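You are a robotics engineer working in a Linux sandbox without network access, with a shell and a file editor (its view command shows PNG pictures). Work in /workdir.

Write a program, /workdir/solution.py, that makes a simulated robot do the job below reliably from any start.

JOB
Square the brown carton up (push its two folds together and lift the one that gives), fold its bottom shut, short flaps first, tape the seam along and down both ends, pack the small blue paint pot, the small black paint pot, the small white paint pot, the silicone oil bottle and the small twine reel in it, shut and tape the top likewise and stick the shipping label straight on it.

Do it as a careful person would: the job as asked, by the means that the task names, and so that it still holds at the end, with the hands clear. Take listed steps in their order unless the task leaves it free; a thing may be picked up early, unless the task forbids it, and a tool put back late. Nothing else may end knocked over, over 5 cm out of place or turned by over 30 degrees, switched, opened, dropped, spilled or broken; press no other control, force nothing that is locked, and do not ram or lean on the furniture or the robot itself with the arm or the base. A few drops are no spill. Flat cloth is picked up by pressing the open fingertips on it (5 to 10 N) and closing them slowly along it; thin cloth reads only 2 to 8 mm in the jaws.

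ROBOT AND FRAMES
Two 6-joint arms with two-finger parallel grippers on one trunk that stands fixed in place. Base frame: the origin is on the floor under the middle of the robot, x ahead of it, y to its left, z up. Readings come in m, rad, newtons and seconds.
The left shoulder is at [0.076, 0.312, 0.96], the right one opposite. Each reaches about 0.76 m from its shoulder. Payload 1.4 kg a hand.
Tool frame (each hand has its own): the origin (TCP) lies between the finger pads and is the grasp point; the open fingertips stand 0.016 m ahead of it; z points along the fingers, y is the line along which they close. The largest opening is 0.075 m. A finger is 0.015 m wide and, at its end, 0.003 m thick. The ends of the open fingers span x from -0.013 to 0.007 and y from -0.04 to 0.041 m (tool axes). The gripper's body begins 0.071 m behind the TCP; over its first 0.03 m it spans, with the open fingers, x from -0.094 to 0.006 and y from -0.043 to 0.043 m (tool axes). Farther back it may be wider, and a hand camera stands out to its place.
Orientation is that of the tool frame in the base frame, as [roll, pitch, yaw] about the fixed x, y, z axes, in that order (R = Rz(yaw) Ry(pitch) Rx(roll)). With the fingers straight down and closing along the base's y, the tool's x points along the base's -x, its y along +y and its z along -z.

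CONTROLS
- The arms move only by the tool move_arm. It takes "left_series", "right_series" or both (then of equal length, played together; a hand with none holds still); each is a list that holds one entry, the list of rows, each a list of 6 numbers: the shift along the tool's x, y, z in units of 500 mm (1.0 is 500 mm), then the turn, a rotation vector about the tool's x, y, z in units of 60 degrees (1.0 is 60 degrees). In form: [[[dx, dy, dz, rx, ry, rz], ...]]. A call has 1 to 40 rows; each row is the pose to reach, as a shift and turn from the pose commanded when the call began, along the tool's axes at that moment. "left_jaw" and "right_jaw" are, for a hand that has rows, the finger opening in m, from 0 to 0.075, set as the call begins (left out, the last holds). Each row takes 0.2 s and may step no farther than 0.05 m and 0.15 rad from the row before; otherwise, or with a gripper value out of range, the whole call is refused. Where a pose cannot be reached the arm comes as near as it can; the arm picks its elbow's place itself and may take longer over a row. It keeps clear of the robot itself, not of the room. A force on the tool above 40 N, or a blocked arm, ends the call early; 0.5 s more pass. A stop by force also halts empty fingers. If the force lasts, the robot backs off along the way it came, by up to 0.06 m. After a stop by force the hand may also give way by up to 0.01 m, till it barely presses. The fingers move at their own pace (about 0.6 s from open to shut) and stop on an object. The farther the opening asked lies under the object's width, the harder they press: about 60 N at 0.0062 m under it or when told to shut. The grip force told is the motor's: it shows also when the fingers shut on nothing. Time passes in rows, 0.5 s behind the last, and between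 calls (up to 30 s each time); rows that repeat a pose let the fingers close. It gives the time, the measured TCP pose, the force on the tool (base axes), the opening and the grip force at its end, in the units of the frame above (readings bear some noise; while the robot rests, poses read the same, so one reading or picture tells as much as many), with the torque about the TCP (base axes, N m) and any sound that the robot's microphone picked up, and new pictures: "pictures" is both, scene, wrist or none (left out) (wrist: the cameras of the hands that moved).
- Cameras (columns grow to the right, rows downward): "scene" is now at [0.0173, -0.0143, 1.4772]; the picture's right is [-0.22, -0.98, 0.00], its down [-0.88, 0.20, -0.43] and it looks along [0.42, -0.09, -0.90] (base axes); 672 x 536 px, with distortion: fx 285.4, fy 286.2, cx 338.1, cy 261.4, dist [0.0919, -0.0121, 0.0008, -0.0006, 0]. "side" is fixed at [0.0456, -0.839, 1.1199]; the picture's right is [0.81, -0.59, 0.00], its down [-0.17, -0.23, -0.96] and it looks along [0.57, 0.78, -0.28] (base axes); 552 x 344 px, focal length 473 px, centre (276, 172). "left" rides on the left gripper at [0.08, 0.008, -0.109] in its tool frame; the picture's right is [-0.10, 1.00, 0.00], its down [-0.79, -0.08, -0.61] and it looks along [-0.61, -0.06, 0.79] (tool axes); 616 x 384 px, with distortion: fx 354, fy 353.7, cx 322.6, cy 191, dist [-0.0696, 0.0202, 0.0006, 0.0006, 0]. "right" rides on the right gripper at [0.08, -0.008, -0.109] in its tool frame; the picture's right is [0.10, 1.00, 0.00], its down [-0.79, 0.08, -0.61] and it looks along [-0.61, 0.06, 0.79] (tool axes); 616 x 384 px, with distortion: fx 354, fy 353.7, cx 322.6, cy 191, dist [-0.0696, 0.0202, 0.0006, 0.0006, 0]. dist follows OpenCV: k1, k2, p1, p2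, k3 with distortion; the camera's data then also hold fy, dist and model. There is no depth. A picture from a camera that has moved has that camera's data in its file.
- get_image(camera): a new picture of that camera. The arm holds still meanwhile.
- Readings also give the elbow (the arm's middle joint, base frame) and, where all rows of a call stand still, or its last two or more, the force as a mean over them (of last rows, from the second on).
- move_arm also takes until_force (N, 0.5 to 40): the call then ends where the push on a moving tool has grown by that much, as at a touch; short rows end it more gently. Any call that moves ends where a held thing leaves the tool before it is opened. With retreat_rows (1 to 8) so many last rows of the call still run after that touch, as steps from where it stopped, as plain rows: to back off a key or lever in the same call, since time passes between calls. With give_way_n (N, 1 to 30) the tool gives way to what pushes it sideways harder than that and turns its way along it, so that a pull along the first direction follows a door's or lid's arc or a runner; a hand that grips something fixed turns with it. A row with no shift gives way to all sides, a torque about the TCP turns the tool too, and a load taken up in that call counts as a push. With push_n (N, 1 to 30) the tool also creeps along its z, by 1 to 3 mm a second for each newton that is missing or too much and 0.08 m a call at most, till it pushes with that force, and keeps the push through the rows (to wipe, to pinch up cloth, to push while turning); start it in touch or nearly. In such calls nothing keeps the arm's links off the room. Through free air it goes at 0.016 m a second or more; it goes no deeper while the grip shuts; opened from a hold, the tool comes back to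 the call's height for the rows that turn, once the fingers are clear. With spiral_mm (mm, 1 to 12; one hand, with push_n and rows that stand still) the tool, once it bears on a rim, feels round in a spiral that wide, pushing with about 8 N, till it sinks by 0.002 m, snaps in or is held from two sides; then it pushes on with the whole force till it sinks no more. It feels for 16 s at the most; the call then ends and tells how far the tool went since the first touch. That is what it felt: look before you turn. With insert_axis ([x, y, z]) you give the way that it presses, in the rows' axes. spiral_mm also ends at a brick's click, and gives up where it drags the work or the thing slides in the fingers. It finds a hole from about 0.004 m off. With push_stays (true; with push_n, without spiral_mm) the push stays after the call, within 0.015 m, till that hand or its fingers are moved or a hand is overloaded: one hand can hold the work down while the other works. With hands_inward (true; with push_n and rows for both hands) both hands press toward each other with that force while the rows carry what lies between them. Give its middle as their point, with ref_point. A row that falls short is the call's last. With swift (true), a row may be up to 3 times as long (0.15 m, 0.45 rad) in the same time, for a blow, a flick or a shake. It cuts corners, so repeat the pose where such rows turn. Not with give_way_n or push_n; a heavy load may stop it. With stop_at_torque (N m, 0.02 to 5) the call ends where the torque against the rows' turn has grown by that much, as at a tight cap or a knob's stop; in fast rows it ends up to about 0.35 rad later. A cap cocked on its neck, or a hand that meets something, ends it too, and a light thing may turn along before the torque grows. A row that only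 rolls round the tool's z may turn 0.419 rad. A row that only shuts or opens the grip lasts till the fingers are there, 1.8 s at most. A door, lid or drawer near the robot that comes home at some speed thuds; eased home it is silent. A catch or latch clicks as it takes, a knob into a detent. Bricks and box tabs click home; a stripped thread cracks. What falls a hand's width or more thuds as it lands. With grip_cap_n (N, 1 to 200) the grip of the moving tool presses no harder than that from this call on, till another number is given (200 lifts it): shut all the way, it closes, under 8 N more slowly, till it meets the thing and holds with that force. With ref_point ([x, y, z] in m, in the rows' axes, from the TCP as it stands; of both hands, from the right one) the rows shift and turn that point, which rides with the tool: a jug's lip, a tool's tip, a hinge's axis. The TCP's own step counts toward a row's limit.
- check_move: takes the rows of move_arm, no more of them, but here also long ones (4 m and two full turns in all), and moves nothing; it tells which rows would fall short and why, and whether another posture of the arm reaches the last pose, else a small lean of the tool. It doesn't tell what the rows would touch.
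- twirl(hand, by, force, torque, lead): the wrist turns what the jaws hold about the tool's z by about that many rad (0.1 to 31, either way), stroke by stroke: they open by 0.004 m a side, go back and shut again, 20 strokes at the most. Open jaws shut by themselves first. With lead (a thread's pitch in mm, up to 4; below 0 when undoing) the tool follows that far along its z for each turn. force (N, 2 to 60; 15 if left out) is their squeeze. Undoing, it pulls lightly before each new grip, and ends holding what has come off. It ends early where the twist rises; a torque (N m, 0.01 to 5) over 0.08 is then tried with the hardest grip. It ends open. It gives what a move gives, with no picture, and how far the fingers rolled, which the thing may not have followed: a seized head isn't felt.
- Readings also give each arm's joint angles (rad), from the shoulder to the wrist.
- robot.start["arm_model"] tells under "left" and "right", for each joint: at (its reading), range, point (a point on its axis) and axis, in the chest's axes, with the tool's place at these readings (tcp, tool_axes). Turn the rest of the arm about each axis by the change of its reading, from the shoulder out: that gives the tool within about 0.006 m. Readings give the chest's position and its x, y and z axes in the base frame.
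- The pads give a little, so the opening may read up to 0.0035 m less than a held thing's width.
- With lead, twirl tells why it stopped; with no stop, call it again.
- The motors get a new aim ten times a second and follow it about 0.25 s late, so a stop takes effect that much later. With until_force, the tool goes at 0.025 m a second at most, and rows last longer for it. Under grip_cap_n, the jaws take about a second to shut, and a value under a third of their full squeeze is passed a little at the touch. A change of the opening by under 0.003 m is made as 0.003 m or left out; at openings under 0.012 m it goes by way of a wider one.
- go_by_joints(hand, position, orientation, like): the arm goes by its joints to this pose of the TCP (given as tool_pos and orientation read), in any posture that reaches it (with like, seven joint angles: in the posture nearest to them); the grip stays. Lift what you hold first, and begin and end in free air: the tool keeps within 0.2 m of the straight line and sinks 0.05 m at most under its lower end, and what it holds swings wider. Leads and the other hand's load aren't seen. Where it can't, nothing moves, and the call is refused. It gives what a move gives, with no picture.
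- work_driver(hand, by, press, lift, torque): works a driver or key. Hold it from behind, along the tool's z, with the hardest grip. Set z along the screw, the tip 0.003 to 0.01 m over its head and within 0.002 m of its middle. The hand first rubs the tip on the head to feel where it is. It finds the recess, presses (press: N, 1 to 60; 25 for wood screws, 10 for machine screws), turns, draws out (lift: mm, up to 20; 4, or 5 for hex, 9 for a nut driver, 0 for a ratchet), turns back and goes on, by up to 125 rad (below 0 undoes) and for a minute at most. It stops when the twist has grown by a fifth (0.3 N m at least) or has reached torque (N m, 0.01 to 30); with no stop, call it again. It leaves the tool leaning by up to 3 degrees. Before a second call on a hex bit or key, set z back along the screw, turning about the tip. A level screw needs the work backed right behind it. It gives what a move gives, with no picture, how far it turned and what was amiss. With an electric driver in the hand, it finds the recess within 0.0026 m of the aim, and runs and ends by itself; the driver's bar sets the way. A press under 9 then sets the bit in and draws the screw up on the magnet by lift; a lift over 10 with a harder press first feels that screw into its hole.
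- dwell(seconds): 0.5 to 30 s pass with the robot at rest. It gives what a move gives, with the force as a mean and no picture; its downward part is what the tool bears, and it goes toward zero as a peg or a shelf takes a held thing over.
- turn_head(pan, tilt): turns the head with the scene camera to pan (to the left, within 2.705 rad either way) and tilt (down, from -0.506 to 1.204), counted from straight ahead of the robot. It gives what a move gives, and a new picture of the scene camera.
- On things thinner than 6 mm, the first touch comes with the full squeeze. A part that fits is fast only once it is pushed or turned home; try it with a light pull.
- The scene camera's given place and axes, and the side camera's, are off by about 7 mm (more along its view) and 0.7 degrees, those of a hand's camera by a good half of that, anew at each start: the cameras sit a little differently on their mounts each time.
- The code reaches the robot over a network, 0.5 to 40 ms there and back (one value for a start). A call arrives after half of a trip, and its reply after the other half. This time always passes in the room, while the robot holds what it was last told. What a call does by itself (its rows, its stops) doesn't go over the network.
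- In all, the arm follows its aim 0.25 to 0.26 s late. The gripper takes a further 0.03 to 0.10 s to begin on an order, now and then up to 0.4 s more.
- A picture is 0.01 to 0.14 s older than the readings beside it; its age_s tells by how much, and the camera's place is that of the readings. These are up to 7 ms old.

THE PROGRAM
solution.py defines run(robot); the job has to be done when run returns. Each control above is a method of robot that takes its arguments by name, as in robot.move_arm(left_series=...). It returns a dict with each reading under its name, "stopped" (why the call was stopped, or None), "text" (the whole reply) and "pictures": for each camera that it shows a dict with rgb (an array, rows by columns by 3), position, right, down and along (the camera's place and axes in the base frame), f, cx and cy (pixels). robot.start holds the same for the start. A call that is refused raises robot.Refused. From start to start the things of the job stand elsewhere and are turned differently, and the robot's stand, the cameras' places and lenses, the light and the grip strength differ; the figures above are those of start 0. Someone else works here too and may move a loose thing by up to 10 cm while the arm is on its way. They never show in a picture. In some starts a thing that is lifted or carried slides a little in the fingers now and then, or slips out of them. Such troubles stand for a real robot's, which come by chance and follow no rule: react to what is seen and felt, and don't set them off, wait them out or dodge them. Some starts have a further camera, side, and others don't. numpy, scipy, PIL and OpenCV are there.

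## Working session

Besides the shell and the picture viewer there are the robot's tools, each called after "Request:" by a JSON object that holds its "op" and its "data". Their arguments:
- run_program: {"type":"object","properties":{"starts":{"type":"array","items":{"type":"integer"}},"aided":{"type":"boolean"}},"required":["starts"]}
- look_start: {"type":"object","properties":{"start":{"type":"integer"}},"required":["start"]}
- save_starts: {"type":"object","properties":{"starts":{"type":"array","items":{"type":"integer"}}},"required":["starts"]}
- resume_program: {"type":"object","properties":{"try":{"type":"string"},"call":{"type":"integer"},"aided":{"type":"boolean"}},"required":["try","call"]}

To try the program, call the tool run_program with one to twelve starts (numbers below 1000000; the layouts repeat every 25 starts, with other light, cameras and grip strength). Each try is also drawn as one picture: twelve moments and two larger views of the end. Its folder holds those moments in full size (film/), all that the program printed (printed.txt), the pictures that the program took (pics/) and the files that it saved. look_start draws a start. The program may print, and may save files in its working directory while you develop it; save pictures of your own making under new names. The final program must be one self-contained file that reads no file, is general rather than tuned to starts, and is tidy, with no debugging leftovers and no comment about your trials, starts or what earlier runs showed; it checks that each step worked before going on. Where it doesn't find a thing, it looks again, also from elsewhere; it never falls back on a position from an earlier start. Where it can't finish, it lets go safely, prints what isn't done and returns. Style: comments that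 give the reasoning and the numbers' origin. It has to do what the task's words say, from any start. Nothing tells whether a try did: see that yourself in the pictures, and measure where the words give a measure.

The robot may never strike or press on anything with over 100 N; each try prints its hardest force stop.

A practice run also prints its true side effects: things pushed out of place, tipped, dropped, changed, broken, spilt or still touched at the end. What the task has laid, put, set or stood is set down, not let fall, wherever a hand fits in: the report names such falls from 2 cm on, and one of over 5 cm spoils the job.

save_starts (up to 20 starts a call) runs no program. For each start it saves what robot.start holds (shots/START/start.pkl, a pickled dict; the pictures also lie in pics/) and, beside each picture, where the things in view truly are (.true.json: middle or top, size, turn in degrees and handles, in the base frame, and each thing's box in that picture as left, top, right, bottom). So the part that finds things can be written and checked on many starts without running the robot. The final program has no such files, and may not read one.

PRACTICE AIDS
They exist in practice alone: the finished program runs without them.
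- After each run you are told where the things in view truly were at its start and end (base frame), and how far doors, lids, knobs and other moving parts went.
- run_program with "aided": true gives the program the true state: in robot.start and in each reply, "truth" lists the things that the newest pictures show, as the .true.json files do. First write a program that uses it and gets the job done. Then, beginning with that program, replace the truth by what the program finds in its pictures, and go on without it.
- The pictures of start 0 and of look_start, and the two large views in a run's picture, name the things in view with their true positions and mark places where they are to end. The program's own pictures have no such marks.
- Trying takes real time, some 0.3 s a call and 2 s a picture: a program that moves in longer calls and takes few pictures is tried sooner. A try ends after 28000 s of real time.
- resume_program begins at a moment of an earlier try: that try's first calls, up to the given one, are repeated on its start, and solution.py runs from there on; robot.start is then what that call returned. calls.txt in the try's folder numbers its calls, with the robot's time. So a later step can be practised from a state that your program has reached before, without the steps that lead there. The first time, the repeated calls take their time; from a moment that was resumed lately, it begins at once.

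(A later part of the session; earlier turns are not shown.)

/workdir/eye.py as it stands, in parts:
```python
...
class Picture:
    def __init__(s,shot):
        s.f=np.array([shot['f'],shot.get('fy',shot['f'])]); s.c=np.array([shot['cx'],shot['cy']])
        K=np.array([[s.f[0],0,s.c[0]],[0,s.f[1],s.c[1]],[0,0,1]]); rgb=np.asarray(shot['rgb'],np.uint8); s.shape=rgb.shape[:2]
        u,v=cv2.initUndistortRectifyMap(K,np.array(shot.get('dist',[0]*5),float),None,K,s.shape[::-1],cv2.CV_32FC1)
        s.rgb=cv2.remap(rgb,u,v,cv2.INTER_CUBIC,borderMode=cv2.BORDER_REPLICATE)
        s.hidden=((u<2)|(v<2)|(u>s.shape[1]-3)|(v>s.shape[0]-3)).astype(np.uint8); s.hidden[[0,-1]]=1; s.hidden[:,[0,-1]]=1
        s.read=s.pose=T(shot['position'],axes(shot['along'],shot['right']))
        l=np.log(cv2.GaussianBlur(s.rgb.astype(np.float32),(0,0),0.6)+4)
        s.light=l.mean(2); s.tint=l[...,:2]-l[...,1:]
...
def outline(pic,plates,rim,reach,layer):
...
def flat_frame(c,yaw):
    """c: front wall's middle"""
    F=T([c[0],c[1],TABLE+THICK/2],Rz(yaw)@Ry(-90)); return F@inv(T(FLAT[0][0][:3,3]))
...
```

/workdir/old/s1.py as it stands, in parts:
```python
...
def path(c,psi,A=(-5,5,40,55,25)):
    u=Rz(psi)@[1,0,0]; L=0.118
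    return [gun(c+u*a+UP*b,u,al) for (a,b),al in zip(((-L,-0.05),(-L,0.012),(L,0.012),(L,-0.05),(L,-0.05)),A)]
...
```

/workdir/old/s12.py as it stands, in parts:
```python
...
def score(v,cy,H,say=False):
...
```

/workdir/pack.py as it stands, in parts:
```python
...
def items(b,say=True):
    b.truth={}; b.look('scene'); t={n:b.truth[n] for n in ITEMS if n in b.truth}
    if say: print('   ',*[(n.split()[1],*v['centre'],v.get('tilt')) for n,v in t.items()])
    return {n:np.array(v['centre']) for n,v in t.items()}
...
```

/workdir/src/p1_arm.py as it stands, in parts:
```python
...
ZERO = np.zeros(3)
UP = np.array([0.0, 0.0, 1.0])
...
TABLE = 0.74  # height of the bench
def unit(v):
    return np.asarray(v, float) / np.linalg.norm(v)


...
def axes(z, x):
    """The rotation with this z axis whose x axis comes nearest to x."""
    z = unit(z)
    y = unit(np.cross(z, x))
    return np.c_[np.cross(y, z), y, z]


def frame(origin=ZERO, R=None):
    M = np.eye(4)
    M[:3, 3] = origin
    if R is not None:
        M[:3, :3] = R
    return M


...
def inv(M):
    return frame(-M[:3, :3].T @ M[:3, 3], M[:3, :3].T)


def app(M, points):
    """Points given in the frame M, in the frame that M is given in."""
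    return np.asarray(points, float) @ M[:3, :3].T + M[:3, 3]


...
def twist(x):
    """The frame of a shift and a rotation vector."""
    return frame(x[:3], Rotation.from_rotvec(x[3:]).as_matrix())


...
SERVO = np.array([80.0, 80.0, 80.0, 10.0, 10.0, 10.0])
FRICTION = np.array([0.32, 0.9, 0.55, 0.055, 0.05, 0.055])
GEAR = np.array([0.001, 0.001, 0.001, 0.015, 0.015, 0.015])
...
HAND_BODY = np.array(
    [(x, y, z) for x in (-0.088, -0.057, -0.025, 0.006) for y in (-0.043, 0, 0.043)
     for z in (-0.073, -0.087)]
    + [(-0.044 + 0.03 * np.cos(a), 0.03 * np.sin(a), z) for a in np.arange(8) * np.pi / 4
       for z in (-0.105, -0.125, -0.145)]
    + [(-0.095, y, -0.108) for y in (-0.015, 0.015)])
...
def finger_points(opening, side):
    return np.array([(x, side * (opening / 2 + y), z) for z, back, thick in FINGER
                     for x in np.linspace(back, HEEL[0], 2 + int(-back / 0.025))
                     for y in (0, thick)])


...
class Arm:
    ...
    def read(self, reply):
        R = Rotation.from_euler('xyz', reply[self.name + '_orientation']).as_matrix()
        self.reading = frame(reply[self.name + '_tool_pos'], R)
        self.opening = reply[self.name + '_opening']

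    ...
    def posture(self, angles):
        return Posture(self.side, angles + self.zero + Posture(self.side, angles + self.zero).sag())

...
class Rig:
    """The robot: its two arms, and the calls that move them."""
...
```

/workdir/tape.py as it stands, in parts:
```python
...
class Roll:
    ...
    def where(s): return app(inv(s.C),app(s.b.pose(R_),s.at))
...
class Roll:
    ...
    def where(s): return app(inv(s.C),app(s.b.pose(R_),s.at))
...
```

```bash
cd /workdir; sed -i 's/FRICTION = np.array(\[0.32, 0.9, 0.55, 0.055, 0.05, 0.055\])/FRICTION = np.array([0.27, 0.9, 0.65, 0.07, 0.055, 0.065])/' src/p1_arm.py
cat > src/p2_picture.py <<'EOF'
from p1_arm import *  #dev

# ---------------------------------------------------------------------------------------------
# Pictures
#
# A thing is modelled as a list of parts, each the corners of a convex solid and a colour; later
# parts cover earlier ones. It is found by sliding its drawing over the picture, and measured by
# fitting the drawing's outlines to the colour edges.
# ---------------------------------------------------------------------------------------------

# Colours are told by (log red/green, log green/blue, log brightness), less the bench's values in
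# the same camera. That takes out the camera's colour cast and the light; shade only changes the last.
CARD_TINT = np.array([0.09, 0.115])


def ramp(value, none, full):
    return ((value - none) / (full - none)).clip(0, 1).astype(np.float32)


def card_share(rg, gb, light):
    brown = (rg * CARD_TINT[0] + gb * CARD_TINT[1]) / (CARD_TINT @ CARD_TINT)
    aside = (rg * CARD_TINT[1] - gb * CARD_TINT[0]) / (CARD_TINT @ CARD_TINT)
    return ramp(brown, 0.19, 0.81) * ramp(np.abs(aside) / (0.25 + 0.2 * np.abs(brown)), 2, 1)


COLOURS = {
    'card': card_share,
}


class Picture:
    """A picture without distortion, with its camera's pose and what is hidden in it."""

    def __init__(self, shot):
        self.focal = np.array([shot['f'], shot.get('fy', shot['f'])])
        self.centre = np.array([shot['cx'], shot['cy']])
        self.told = self.pose = frame(shot['position'], axes(shot['along'], shot['right']))
        rgb = np.asarray(shot['rgb'], np.uint8)
        self.shape = rows, columns = rgb.shape[:2]
        lens = np.r_[np.c_[np.diag(self.focal), self.centre], [UP]]
        u, v = cv2.initUndistortRectifyMap(lens, np.array(shot.get('dist', [0] * 5), float), None, lens,
                                           (columns, rows), cv2.CV_32FC1)
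        rgb = cv2.remap(rgb, u, v, cv2.INTER_CUBIC, borderMode=cv2.BORDER_REPLICATE)
        self.rgb = rgb  #dev
        self.hidden = (u < 2) | (v < 2) | (u > columns - 3) | (v > rows - 3)
        self.hidden[[0, -1]] = self.hidden[:, [0, -1]] = True
        logs = np.log(cv2.GaussianBlur(rgb.astype(np.float32), (0, 0), 0.6) + 4)
        self.tones = np.dstack([logs[..., :2] - logs[..., 1:], logs.mean(2)])
        self.bench, self.layers = ZERO, {}

    def layer(self, colour):
        """For each pixel how much of it has this colour, from 0 to 1."""
        if colour not in self.layers:
            self.layers[colour] = COLOURS[colour](*np.moveaxis(self.tones - self.bench, 2, 0))
        return self.layers[colour]

    def project(self, points, pose=None):
        seen = app(inv(self.pose if pose is None else pose), points)
        return self.centre + self.focal * seen[..., :2] / seen[..., 2:].clip(0.01)

    @staticmethod
    def at(image, pixels):
        """The image's values at these (column, row) places, interpolated."""
        return map_coordinates(image, [pixels[..., 1], pixels[..., 0]], float, order=1, mode='nearest')

    def draw(self, solids):
        """For each pixel the number of the last solid that covers it, counted from 1."""
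        canvas = np.zeros(self.shape, np.uint8)
        for number, points in enumerate(solids, 1):
            hull = cv2.convexHull((self.project(points).clip(-4000, 4000) * 16).astype(np.int32))
            cv2.fillConvexPoly(canvas, hull, number, shift=4)
        return canvas

    def masks(self, parts):
        """For each colour the pixels in which the parts show it."""
        canvas = self.draw([points for points, _ in parts])
        colours = [None] + [colour for _, colour in parts]
        return {colour: np.array([c == colour for c in colours])[canvas]
                for colour in dict.fromkeys(colours) if colour}

    def hide(self, solids):
        self.hidden |= self.draw(solids) > 0

    def bench_tones(self):
        """The commonest tones on the bench that have the carton's brown beside them."""
        places = np.mgrid[0.38:0.7:0.006, -0.7:0.4:0.006].reshape(2, -1).T
        pixels = self.project(np.c_[places, np.full(len(places), TABLE)])
        pixels = pixels[self.at(self.hidden, pixels) == 0].round().astype(int)
        tones = self.tones[pixels[:, 1], pixels[:, 0]]
        tones = tones[tones[:, 2] > 4.3]
        bins = np.arange(-0.15, 0.6, 0.005)
        count = cv2.GaussianBlur(np.histogram2d(tones[:, 0], tones[:, 1], [bins, bins])[0], (0, 0), 2.5)
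        i, j = (CARD_TINT / 0.005).round().astype(int)
        both = count[:-i, :-j] + np.minimum(count[i:, j:], 2 * count[:-i, :-j])
        tint = bins[list(np.unravel_index(both.argmax(), both.shape))] + 0.0025
        near = np.linalg.norm(tones[:, :2] - tint, axis=1) < 0.03
        return np.median(tones[near], axis=0) if near.any() else np.full(3, np.nan)

    def best_shift(self, parts, shifts):
        """Of these shifts of the parts, the one that covers most of their colours, and its score.

        A rim round the parts counts against them where their colours go on beyond the outline.
        """
        masks = {colour: mask.astype(np.uint8) for colour, mask in self.masks(parts).items() if mask.any()}
        if not masks:
            return shifts[0], 0.0
        rims = {colour: cv2.dilate(mask, np.ones((9, 9))) - mask for colour, mask in masks.items()}
        x, y, width, height = cv2.boundingRect(sum(masks.values()) + sum(rims.values()))
        middle = np.concatenate([points for points, _ in parts]).mean(0)
        places = self.project(middle + shifts) - self.project(middle) + [x + width // 2, y + height // 2]
        scores = np.zeros(len(shifts))
        for colour, mask in masks.items():
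            kernel = (mask / mask.sum() - 0.5 * rims[colour] / rims[colour].sum())[y:y + height, x:x + width]
            seen = np.where(self.hidden, np.float32(0.25), self.layer(colour))
            scores += self.at(cv2.filter2D(seen, -1, kernel, borderType=cv2.BORDER_CONSTANT), places)
        return shifts[scores.argmax()], scores.max() / len(masks)

    def edges(self, parts, reach):
        """Pairs points on the parts' outlines with the colour edges within reach (m) of them.

        Returns the points as weights on the parts' corners, the outline's normals, the edges'
        pixels, and how many points were in view.
        """
        corners = np.concatenate([points for points, _ in parts])
        pixels, masks = self.project(corners), self.masks(parts)
        scale = self.focal[0] / np.linalg.norm(corners.mean(0) - self.pose[:3, 3])
        reach = int(np.clip(reach * scale, 3, 50))
        width = max(2, reach // 4)
        offsets = np.arange(-reach - width, reach + width + 1)
        found, in_view, first = [(np.zeros((0, len(corners))), np.zeros((0, 2)), np.zeros((0, 2)))], 0, 0
        drawn = {colour: cv2.GaussianBlur(mask.astype(np.float32), (0, 0), 1) for colour, mask in masks.items()}
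        for points, colour in parts:
            hull = cv2.convexHull(pixels[first:first + len(points)].astype(np.float32), returnPoints=False)
            begin, end = first + hull[:, 0], first + np.roll(hull[:, 0], -1)
            first += len(points)
            if colour is None:
                continue
            # One point to about 6 mm of outline.
            counts = np.ceil(np.linalg.norm(corners[end] - corners[begin], axis=1) / 0.006).astype(int)
            along = np.concatenate([(np.arange(n) + 0.5) / n for n in counts])[:, None]
            begin, end = np.repeat(begin, counts), np.repeat(end, counts)
            weights = np.eye(len(corners))[begin] * (1 - along) + np.eye(len(corners))[end] * along
            spots, normals = self.project(weights @ corners), (pixels[end] - pixels[begin])[:, ::-1] * [1, -1]
            normals /= np.linalg.norm(normals, axis=1, keepdims=True) + 1e-9
            inside, on, outside = (self.at(drawn[colour], spots + k * normals) for k in (-2, 0, 2))
            free = (inside - outside > 0.6) & (on < 0.85) & (self.at(self.hidden, spots + 3 * normals) == 0)
            free &= self.at(self.hidden, spots - 3 * normals) == 0
            if not free.any():
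                continue
            weights, spots, normals = weights[free], spots[free], normals[free]
            in_view += len(spots)
            lines = spots[:, None] + normals[:, None] * offsets[:, None]
            step = np.array([[1.0] * width + [0.0] + [-1.0] * width]) / width
            drop = cv2.filter2D(self.at(self.layer(colour), lines), -1, step)
            drop *= cv2.filter2D(self.at(self.hidden, lines), -1, np.ones_like(step)) < 0.5
            # Of two edges the nearer one is preferred; a parabola gives the place between pixels.
            drop = (drop * (1 - 0.3 * (offsets / reach) ** 2))[:, width:-width]
            peak = drop.argmax(1).clip(1, 2 * reach - 1)
            before, top, after = (drop[np.arange(len(peak)), peak + k] for k in (-1, 0, 1))
            good = (top > 0.4) & (np.minimum(before, after) > 0) & (np.maximum(before, after) <= top)
            shift = peak - reach + 0.5 * (before - after) / np.minimum(before - 2 * top + after, -1e-6)
            found.append((weights[good], normals[good], (spots + normals * shift[:, None])[good]))
        return [np.concatenate(column) for column in zip(*found)] + [in_view]


def fit(pictures, model, spread, reaches, cameras=None):
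    """Fits model(x), a list of parts, to the pictures, with x held near 0 by its spread.

    With cameras(x) the pictures' poses are fitted too. Returns x, its standard deviations, and
    the share of the visible outline that has an edge within 2 pixels.
    """
    spread = np.asarray(spread, float)
    x = np.zeros(len(spread))

    def poses(x):
        return cameras(x) if cameras else [picture.pose for picture in pictures]

    def errors(x):
        corners = np.concatenate([points for points, _ in model(x)])
        return np.concatenate([((picture.project(weights @ corners, pose) - pixels) * normals).sum(1)
                               for picture, pose, (weights, normals, pixels, _)
                               in zip(pictures, poses(x), edges)])

    for reach in reaches:
        edges = [picture.edges(model(x), reach) for picture in pictures]
        # Errors beyond about a fifth of the reach (500 pixels to the metre) count less and less.
        tolerance = max(100 * reach, 0.8)
        for _ in range(3):
            error = errors(x)
            slopes = np.array([(errors(x + d) - error) * 1e3 for d in np.diag(spread * 1e-3)]).T
            weighted = slopes.T * 0.25 / tolerance ** 2 / (1 + (error / tolerance) ** 2) ** 2
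            doubt = np.linalg.inv(weighted @ slopes + np.eye(len(x)))
            x = x - spread * (doubt @ (weighted @ error + x / spread))
        for picture, pose in zip(pictures, poses(x)):
            picture.pose = pose
    in_view = sum(found[3] for found in edges)
    return x, spread * np.sqrt(np.diag(doubt)), (np.abs(errors(x)) < 2).sum() / max(in_view, 8)
EOF
cat > /tmp/cal.py <<'EOF'
import sys,time; sys.path[:0]=['/workdir','/workdir/src']
import numpy as np,pickle
from p2_picture import *
import eye as old, c2
from lib import cam_in_tool
np.set_printoptions(precision=3,suppress=True,linewidth=200)
def load(s,nv=22):
    D=pickle.load(open(f'/workdir/runs/071_start{s}/survey.pkl','rb')); c=D[-1]['truth']['brown carton']; F=old.flat_frame(c['centre'],c['yaw']+90)
    parts=[(P,'card') for P in old.corners([(F@M,h) for M,h in old.FLAT])]
    class R: start=D[0]['r']
    rig=Rig(R); D=D[:3]+D[3:3+nv]+D[25:25+nv]; pics=[Picture(d['pic']) for d in D]
    for d,p in zip(D,pics):
        p.cam=d['cam']
        if p.cam!='scene':
            a=getattr(rig,p.cam); a.read(d['r']); a.sent=d['cmd'][p.cam]; p.q=a.angles; p.mount=inv(a.reading)@p.told; p.arm=a
            m=p.draw([app(a.reading,P) for P in (finger_points(0,1),finger_points(0,-1),HAND_BODY[HAND_BODY[:,2]>-0.09])])>0
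            m=cv2.dilate(m.astype(np.uint8),np.ones((41,41))); m[305:]=1; p.hidden|=cv2.dilate(m&(p.tones[...,2]<4.45),np.ones((7,7)))>0
    for cam in ('scene','left','right'):
        b=np.nanmedian([p.bench_tones() for p in pics if p.cam==cam],axis=0); print(cam,b,end=' ')
        for p in pics:
            if p.cam==cam: p.bench=b
    def cameras(x):
        out=[]
        for p in pics:
            if p.cam=='scene': out.append(p.told@twist(x[:6])); continue
            k=6+12*(p.cam=='right'); p.arm.zero=x[k:k+6]; out.append(p.arm.posture(p.q).tools[0]@p.mount@twist(x[k+6:k+12]))
        return out
    sp=np.r_[0.007,0.007,0.012,[0.012]*3,np.tile(np.r_[0.02,0.02,0.02,0.035,0.045,0.05,[0.003]*3,[0.005]*3],2)]
    t=time.time(); x,sd,share=fit(pics,lambda x:parts,sp,(0.05,0.03,0.015,0.008,0.004),cameras); print(round(time.time()-t),share,'\n',x[:6],np.degrees(x[6:12]),np.degrees(x[18:24]))
    return pics,D[-1]['truth']
if __name__=='__main__':
    for s in (15,3,18):
        pics,t=load(s)
        for p in pics: p.arm=None; p.layers={}
        pickle.dump((pics,t),open(f'/tmp/pics{s}.pkl','wb'))
EOF
python /tmp/cal.py
```

```text
scene [0.114 0.236 4.989] left [0.041 0.188 5.141] right [0.139 0.242 5.141] 6 0.78709460594858 
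 [-0.    -0.007  0.008 -0.008 -0.006 -0.001] [-0.943  2.141 -1.654  2.735 -1.323  0.846] [ 1.698  0.136 -0.612 -0.537  4.127  5.411]
scene [0.14 0.23 5.  ] left [0.082 0.229 5.175] right [0.11  0.231 5.088] 7 0.8319023087197099 
 [ 0.009 -0.002  0.009  0.006  0.001  0.002] [ 0.839  0.839 -1.98   1.645  3.254 -2.673] [ 0.014 -0.438 -0.577  0.846 -0.338 -2.867]
scene [0.083 0.221 4.98 ] left [0.06  0.149 5.142] right [0.076 0.196 5.085] 6 0.8168872507957782 
 [ 0.001  0.001 -0.015 -0.003  0.003 -0.015] [ 0.325 -0.102 -0.834 -0.2    0.949 -0.742] [ 0.678 -0.283 -0.462  0.598  1.227 -2.903]
```

```bash
cd /workdir; cat > /tmp/rect.py <<'EOF'
import sys; sys.path[:0]=['/workdir','/workdir/src']
import numpy as np,pickle
from p2_picture import *
def rect(p,M,xs,ys,res):
    X,Y=np.meshgrid(np.arange(*xs,res),np.arange(*ys,res)[::-1]); uv=p.project(app(M,np.dstack([X,Y,0*X]))).astype(np.float32)
    im=cv2.remap(p.rgb[:,:,::-1],uv[...,0],uv[...,1],cv2.INTER_CUBIC).copy()
    for x in np.arange(np.ceil(xs[0]/0.05)*0.05,xs[1],0.05):
        for y in np.arange(np.ceil(ys[0]/0.05)*0.05,ys[1],0.05): cv2.drawMarker(im,(int((x-xs[0])/res),int((ys[1]-y)/res)),(0,255,0) if abs(x)+abs(y)>1e-6 else (255,0,0),0,6)
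    return im
if __name__=='__main__':
  ims=[]
  for s in (15,3,18):
    pics,t=pickle.load(open(f'/tmp/pics{s}.pkl','rb')); g=t['red tape gun']; G=frame(g['handles'][0],Rz(g['yaw']))
    def q(p):
        uv=p.project(app(G,[[-0.05,0,0],[0.24,-0.03,0],[0.12,0.08,0]])); d=p.pose[:3,3]-app(G,[0.12,0,0])
        return (p.at(p.hidden,uv)==0).all()*d[2]/(d@d)
    for p in (pics[0],max(pics[3:],key=q)): ims.append(rect(p,G@frame(UP*0.0),(-0.08,0.28),(-0.08,0.11),0.0008)); print(app(inv(G),p.pose[:3,3]).round(2))
  cv2.imwrite('/workdir/v/m.png',np.vstack([np.hstack(ims[i:i+2]) for i in (0,2,4)]))
EOF
python /tmp/rect.py
```

```text
[-0.38  0.5   0.71]
[-0.1   0.63  0.22]
[-0.42  0.49  0.71]
[-0.1   0.79  0.26]
[-0.45  0.55  0.73]
[-0.11  0.67  0.19]
```

View /workdir/v/m.png

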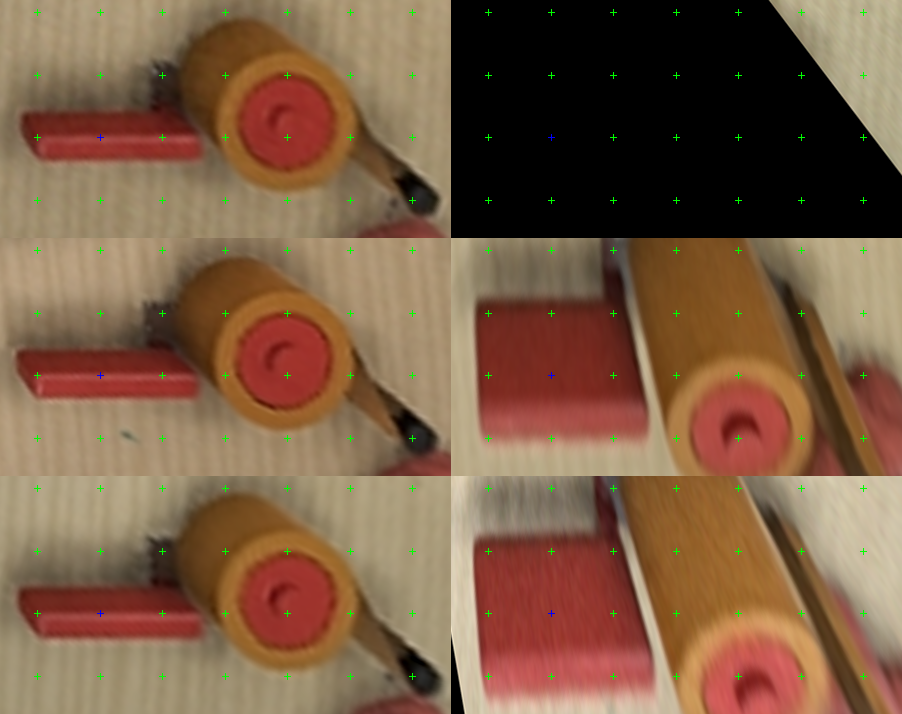

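```bash
cd /workdir; cat > /tmp/col.py <<'EOF'
import sys; sys.path[:0]=['/workdir','/workdir/src']
import numpy as np,pickle,collections
from p2_picture import *
np.set_printoptions(precision=2,suppress=True,linewidth=200)
S=collections.defaultdict(list); ims=[]
for s in (15,3,18):
    pics,t=pickle.load(open(f'/tmp/pics{s}.pkl','rb')); g=t['red tape gun']; G=frame(g['handles'][0],Rz(g['yaw']))
    for p in pics:
        c=p.pose[:3,3]; side=lambda o,r,z:np.r_[o[:2]+unit((c-o)[:2])*r,z]; C=lambda n:np.array(t[n]['centre'])
        P={'handle':app(G,[0,0.008,0]),'hub':app(G,[0.145,0.018,0.027]),'rolltop':app(G,[0.125,0.028-0.046,0.024]),'rollside':side(app(G,[0.125,0.028,0]),0.055,0.77),
           'label':C('shipping label')+[0.01,0.04,0],'feeder':side(C('label feeder'),0.06,0.765),'oil':side(C('silicone oil bottle'),0.016,0.79),'cap':C('silicone oil bottle')+UP*0.037,
           'reel':side(C('small twine reel'),0.02,0.775),'reeltop':C('small twine reel')+[0.012,0,0.026],'carton':C('brown carton')+[-0.09,0.03,0.008],'mat':app(frame(C('order board'),Rz(t['order board']['yaw'])),[0.095,-0.06,0.003]),'floor':np.array([0.2,-0.2,0.74])}
        for n in ('blue','black','white'): P[n]=C(f'small {n} paint pot')+UP*0.03
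        for n,x in P.items():
            uv=p.project(x[None])
            if p.at(p.hidden,uv)[0]==0 and (n!='floor' or p.cam=='scene'): S[n,p.cam=='scene'].append([p.at(p.tones[...,k],uv)[0]-p.bench[k] for k in range(3)])
    m=C('order board'); k=[p for p in pics[3:] if (p.at(p.hidden,p.project(m+CORNERS*[0.05,0.07,0.03]))==0).all()]
    for p in [pics[0]]+sorted(k,key=lambda p:np.linalg.norm(p.pose[:3,3]-m))[:1]:
        u,v=p.project(m+[0.03,0,0.03]); w=int(p.focal[0]/np.linalg.norm(p.pose[:3,3]-m)*0.2)
        ims.append(cv2.resize(cv2.getRectSubPix(p.rgb[:,:,::-1].copy(),(2*w,int(1.6*w)),(u,v)),(400,320),interpolation=cv2.INTER_CUBIC))
for k,v in sorted(S.items()): print(k,len(v),*np.percentile(v,[20,50,80],axis=0).T)
while len(ims)<6: ims.append(ims[0]*0)
cv2.imwrite('v/m.png',np.hstack([np.vstack(ims[i:i+2]) for i in (0,2,4)]))
EOF
python /tmp/col.py
```

```text
('black', False) 41 [-0.12 -0.11 -0.1 ] [-0.24 -0.23 -0.22] [-1.3  -0.95 -0.66]
('black', True) 9 [-0.11 -0.1  -0.09] [-0.26 -0.25 -0.24] [-1.35 -1.23 -1.17]
('blue', False) 49 [-0.44 -0.33 -0.25] [-0.94 -0.83 -0.7 ] [-0.87 -0.72 -0.53]
('blue', True) 9 [-0.48 -0.46 -0.44] [-0.97 -0.94 -0.92] [-0.87 -0.82 -0.81]
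('cap', False) 49 [-0.1  -0.1  -0.09] [-0.18 -0.17 -0.16] [0.2  0.27 0.34]
('cap', True) 9 [-0.1  -0.1  -0.09] [-0.18 -0.17 -0.17] [0.33 0.34 0.35]
('carton', False) 45 [0.09 0.09 0.11] [0.1  0.11 0.13] [-0.38 -0.3  -0.22]
('carton', True) 9 [0.1  0.1  0.11] [0.1  0.11 0.12] [-0.36 -0.28 -0.21]
('feeder', False) 56 [-0.14 -0.13 -0.11] [-0.24 -0.22 -0.2 ] [-1.53 -1.39 -1.27]
('feeder', True) 9 [-0.13 -0.09 -0.07] [-0.24 -0.21 -0.15] [-1.61 -1.58 -1.54]
('floor', True) 9 [-0.05 -0.04 -0.03] [-0.11 -0.09 -0.08] [-0.69 -0.57 -0.42]
('handle', False) 19 [0.88 0.91 0.93] [0.01 0.03 0.04] [-1.08 -1.01 -0.94]
('handle', True) 9 [0.89 0.9  0.91] [0.01 0.03 0.04] [-1.   -0.98 -0.93]
('hub', False) 21 [0.48 0.73 0.95] [-0.08 -0.02  0.1 ] [-0.7  -0.57 -0.44]
('hub', True) 9 [0.97 0.98 0.99] [-0.09 -0.08 -0.08] [-0.7  -0.69 -0.66]
('label', False) 41 [-0.15 -0.12 -0.1 ] [-0.26 -0.21 -0.2 ] [-0.72 -0.27  0.31]
('label', True) 9 [-0.14 -0.13 -0.12] [-0.25 -0.24 -0.23] [-0.67 -0.4  -0.19]
('mat', False) 31 [-0.23 -0.22  0.01] [-0.31 -0.28  0.07] [-0.54 -0.43 -0.27]
('mat', True) 9 [-0.23 -0.22 -0.21] [-0.32 -0.31 -0.31] [-0.52 -0.48 -0.36]
('oil', False) 41 [-0.07  0.06  0.12] [-0.13  0.36  1.13] [-0.79 -0.51 -0.09]
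('oil', True) 9 [-0.01 -0.01  0.01] [0.13 0.16 0.2 ] [-0.32 -0.22 -0.21]
('reel', False) 35 [0.88 0.91 0.94] [0.06 0.07 0.12] [-1.38 -1.16 -0.99]
('reel', True) 9 [0.9  0.92 0.95] [0.06 0.08 0.1 ] [-1.16 -1.09 -1.04]
('reeltop', False) 40 [0.01 0.01 0.02] [0.08 0.09 0.09] [-0.23 -0.18 -0.14]
('reeltop', True) 9 [0.01 0.01 0.01] [0.08 0.08 0.09] [-0.16 -0.12 -0.07]
('rollside', False) 23 [0.34 0.35 0.35] [0.58 0.61 0.64] [-0.97 -0.9  -0.8 ]
('rollside', True) 9 [0.33 0.33 0.34] [0.58 0.59 0.61] [-0.95 -0.94 -0.87]
('rolltop', False) 22 [0.2  0.29 0.31] [0.15 0.29 0.55] [-0.54 -0.44 -0.35]
('rolltop', True) 9 [0.29 0.3  0.3 ] [0.51 0.53 0.55] [-0.51 -0.49 -0.44]
('white', False) 43 [-0.1  -0.09 -0.09] [-0.18 -0.18 -0.17] [0.23 0.29 0.37]
('white', True) 9 [-0.1  -0.1  -0.09] [-0.18 -0.18 -0.17] [0.27 0.35 0.4 ]
```

View /workdir/v/m.png

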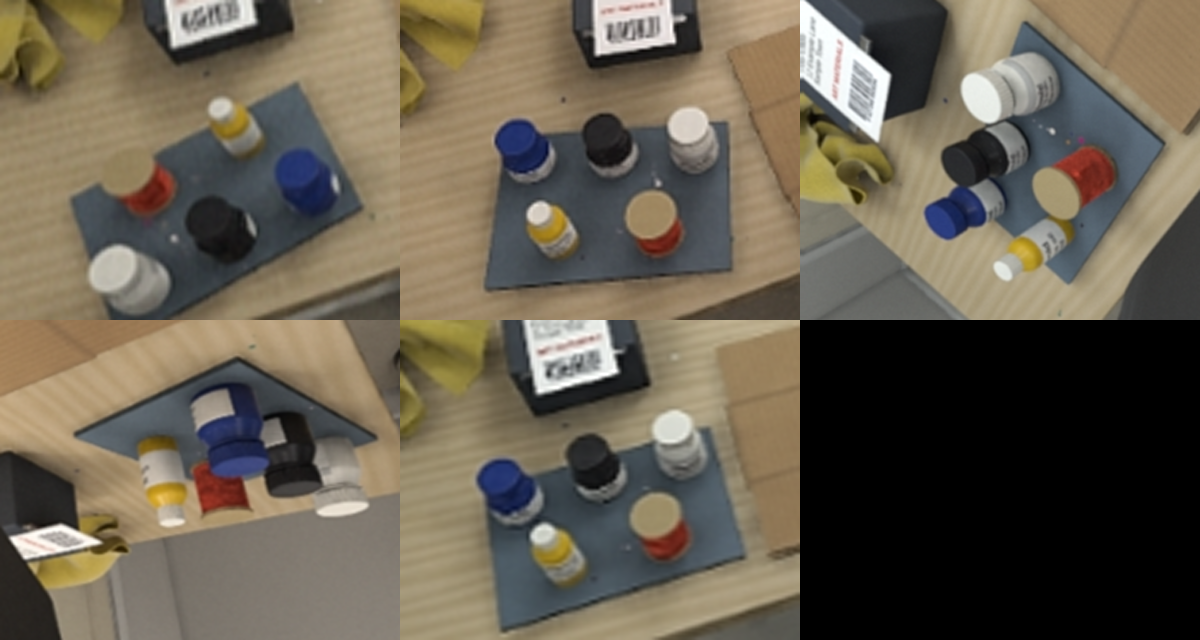

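```bash
cd /workdir; python - <<'EOF'
s=open('src/p2_picture.py').read()
s=s.replace('''COLOURS = {
    'card': card_share,
}
''','''def band(value, low, high, soft):
    return ramp(value, low - soft, low) * ramp(value, high + soft, high)


# Typical tones: red (0.9, 0), tape (0.3, 0.55), yellow (0.1, 1.1), blue (-0.4, -0.9), white and
# black (-0.1, -0.2), the mat (-0.22, -0.3). Each ramp lies halfway to the colours next to it.
COLOURS = {
    'card': card_share,
    'bench': lambda rg, gb, light: band(rg, -0.025, 0.05, 0.03) * band(gb, -0.04, 0.07, 0.04),
    'buff': lambda rg, gb, light: band(rg, -0.03, 0.15, 0.15) * band(gb, 0.03, 0.2, 0.2),
    'red': lambda rg, gb, light: ramp(rg, 0.3, 0.65) * ramp(gb, 0.45, 0.2),
    'tape': lambda rg, gb, light: band(rg, 0.18, 0.45, 0.12) * ramp(gb, 0.17, 0.4),
    'yellow': lambda rg, gb, light: ramp(rg, 0.45, 0.3) * ramp(gb, 0.2, 0.7),
    'blue': lambda rg, gb, light: ramp(gb, -0.4, -0.68),
    'white': lambda rg, gb, light: (band(rg, -0.14, -0.03, 0.07) * ramp(gb, -0.05, -0.13)
                                    * ramp(light, -0.55, 0.0)),
    'black': lambda rg, gb, light: (band(rg, -0.17, 0.0, 0.08) * band(gb, -0.35, -0.08, 0.15)
                                    * ramp(light, -0.6, -1.1)),
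}
''')
s=s.replace('''        """For each colour the pixels in which the parts show it."""
        canvas = self.draw([points for points, _ in parts])
        colours = [None] + [colour for _, colour in parts]
        return {colour: np.array([c == colour for c in colours])[canvas]
                for colour in dict.fromkeys(colours) if colour}
''','''        """For each colour the pixels in which the parts show it, and the pixels that tell nothing."""
        canvas = self.draw([points for points, _ in parts])
        colours = ['background'] + [colour for _, colour in parts]
        masks = {colour: np.array([c == colour for c in colours])[canvas] for colour in colours[1:]}
        return masks, masks.pop(None, np.zeros(self.shape, bool))
''')
s=s.replace('''        masks = {colour: mask.astype(np.uint8) for colour, mask in self.masks(parts).items() if mask.any()}
        if not masks:
            return shifts[0], 0.0
        rims = {colour: cv2.dilate(mask, np.ones((9, 9))) - mask for colour, mask in masks.items()}
''','''        masks, unknown = self.masks(parts)
        masks = {colour: mask.astype(np.uint8) for colour, mask in masks.items() if mask.any()}
        if not masks:
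            return shifts[0], 0.0
        rims = {colour: (cv2.dilate(mask, np.ones((11, 11))) - mask) * ~unknown for colour, mask in masks.items()}
''')
s=s.replace("0.5 * rims[colour] / rims[colour].sum())","0.7 * rims[colour] / (rims[colour].sum() + 1))")
s=s.replace('''        pixels, masks = self.project(corners), self.masks(parts)
''','''        pixels, (masks, unknown) = self.project(corners), self.masks(parts)
        hidden = self.hidden | unknown
''')
s=s.replace('''(self.at(self.hidden, spots + 3 * normals) == 0)
            free &= self.at(self.hidden, spots - 3 * normals) == 0''','''(self.at(hidden, spots + 3 * normals) == 0)
            free &= self.at(hidden, spots - 2 * normals) == 0''')
s=s.replace("later\n# parts cover earlier ones.","later\n# parts cover earlier ones, and a part whose colour is None may look anyhow.\n#")
open('src/p2_picture.py','w').write(s)
EOF
cat > /tmp/geo.py <<'EOF'
import sys; sys.path[:0]=['/workdir','/workdir/src']
import numpy as np,pickle
from p2_picture import *
np.set_printoptions(precision=1,suppress=True,linewidth=200)
RING=np.c_[np.cos(np.arange(16)*np.pi/8),np.sin(np.arange(16)*np.pi/8),np.zeros(16)]
def drum(r,z0,z1,c=ZERO,r1=None): return np.r_[RING*r+UP*z0,RING*(r1 or r)+UP*z1]+c
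def cub(x0,x1,y0,y1,z0,z1): return np.array(list(itertools.product((x0,x1),(y0,y1),(z0,z1))))
def overlay(p,parts,w,out=200):
    u,v=p.project(np.concatenate([a for a,_ in parts])).mean(0); w=w*p.focal[0]/np.linalg.norm(p.pose[:3,3]-parts[0][0].mean(0)); k=out/w
    A=np.array([[k,0,out/2-k*u],[0,k,out/2-k*v]]); rgb=p.rgb[:,:,::-1].copy(); rgb[p.hidden]//=2; im=cv2.warpAffine(rgb,A,(out,out),flags=cv2.INTER_CUBIC)
    for P,c in parts: cv2.polylines(im,[cv2.convexHull(((p.project(P)*k+A[:,2]).clip(-4000,4000)*16).astype(np.int32))],1,(0,255,0) if c else (255,0,255),1,16,4)
    return im
M={'red tape gun':(lambda a:[(cub(a[0],a[1],-a[2],a[2],-a[3],a[3]),'red'),(drum(a[6],-a[7],a[7],[a[4],a[5],0]),'tape'),(drum(a[8],a[7],a[9],[a[4],a[5],0]),'red'),(drum(a[10],-a[13],a[13],[a[11],a[12],0]),None)],[-0.055,0.07,0.008,0.018,0.125,0.028,0.055,0.024,0.038,0.027,0.012,0.234,-0.032,0.026],0.36),
 'small blue paint pot':(lambda a:[(drum(0.022,0,0.032),None),(drum(a[0],0.032,a[1]),'blue'),(drum(a[2],a[3],a[4]),'blue')],[0.022,0.039,0.019,0.047,0.06],0.1),
 'small black paint pot':(lambda a:[(drum(0.022,0,0.032),None),(drum(a[0],0.032,a[1]),'black'),(drum(a[2],a[3],a[4]),'black')],[0.022,0.039,0.019,0.047,0.06],0.1),
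 'small white paint pot':(lambda a:[(drum(0.022,0,0.032),None),(drum(a[0],0.032,a[1]),'white'),(drum(a[2],a[3],a[4]),'white')],[0.022,0.039,0.019,0.047,0.06],0.1),
 'silicone oil bottle':(lambda a:[(drum(0.016,0,0.04),None),(np.r_[drum(a[0],0.04,a[1]),drum(0.008,0.05,0.06)],'yellow'),(drum(a[2],a[3],a[4]),'white')],[0.016,0.05,0.0095,0.062,0.074],0.1),
 'small twine reel':(lambda a:[(drum(a[0],a[1],0.05),'red'),(drum(a[2],0.05,a[3]),'buff')],[0.02,0.003,0.022,0.052],0.1),
 'shipping label':(lambda a:[(cub(a[0],a[1],-a[2],a[2],-0.075,a[3]),'black'),(cub(-a[4],a[5],-a[6],a[6],0,0.0001),'white')],[-0.033,0.085,0.06,0,0.057,0.057,0.038],0.24)}
if __name__=='__main__':
  ims={n:[] for n in M}
  for s in (15,3,18):
    pics,t=pickle.load(open(f'/tmp/pics{s}.pkl','rb'))
    for n,(m,a0,w) in M.items():
        g=t[n]; G=frame(g['handles'][0],Rz(g['yaw'])) if 'gun' in n else frame(g['centre'],Rz(g['yaw']+90)) if 'label' in n else frame([*g['centre'][:2],0.746])
        model=lambda x:[(app(G,P),c) for P,c in m(x+a0)]; c0=model(np.zeros(len(a0)))[-1][0].mean(0)
        k=[p for p in pics if p.at(p.hidden,p.project(c0[None]))[0]==0 and p.pose[2,3]-c0[2]>0.4*np.linalg.norm(p.pose[:3,3]-c0)]
        x,sd,sh=fit(k,model,[0.005]*len(a0),(0.008,0.005,0.003,0.003)); print(s,n,len(k),round(sh,2),(x+a0)*1000)
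        if s!=18: ims[n]+=[overlay(p,model(x),w,170) for p in (k[0],min(k,key=lambda p:np.linalg.norm(p.pose[:3,3]-c0)))]
  cv2.imwrite('v/m.png',np.hstack([np.vstack(v) for v in ims.values()]))
EOF
python /tmp/geo.py
```

```text
15 red tape gun 3 0.98 [-54.1  71.7   8.7  13.9 131.7  27.9  52.4  24.7  35.2  23.5  12.  234.  -32.   26. ]
15 small blue paint pot 23 0.52 [21.4 36.7 18.6 47.1 58.2]
15 small black paint pot 13 0.41 [22.3 37.5 18.5 47.  59.8]
15 small white paint pot 7 0.58 [21.  39.6 18.9 46.9 59.5]
15 silicone oil bottle 26 0.41 [15.8 47.3  9.4 61.3 73.5]
15 small twine reel 15 0.39 [19.3  3.  22.2 52.4]
15 shipping label 18 0.41 [-27.3  82.1  60.8  -0.2  55.9  56.9  38.9]
3 red tape gun 6 0.9 [-56.1  67.5   9.9  15.2 127.5  26.7  53.4  23.5  36.3  22.8  12.  234.  -32.   26. ]
3 small blue paint pot 13 0.47 [21.8 38.8 17.7 47.  60.5]
3 small black paint pot 16 0.45 [21.7 36.5 18.6 46.8 57.7]
3 small white paint pot 18 0.53 [22.3 37.9 19.4 46.5 59.2]
3 silicone oil bottle 9 0.58 [14.1 50.4  9.  62.5 74.8]
3 small twine reel 12 0.55 [20.3  3.6 21.7 51.2]
3 shipping label 14 0.46 [-28.5  86.1  60.5  -4.3  57.8  56.8  38.9]
18 red tape gun 3 0.99 [-55.6  70.9   8.8  14.1 130.9  27.1  52.2  25.3  35.1  23.3  12.  234.  -32.   26. ]
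18 small blue paint pot 17 0.71 [21.1 34.5 17.8 46.  59.3]
18 small black paint pot 20 0.48 [21.7 38.9 18.9 47.1 58.5]
18 small white paint pot 24 0.6 [21.7 38.2 19.4 47.3 58.5]
18 silicone oil bottle 17 0.6 [15.6 50.7  9.  62.9 74.5]
18 small twine reel 19 0.64 [19.   3.4 21.6 51.9]
18 shipping label 22 0.48 [-25.9  83.9  59.7  -0.4  59.1  55.4  38.7]
```

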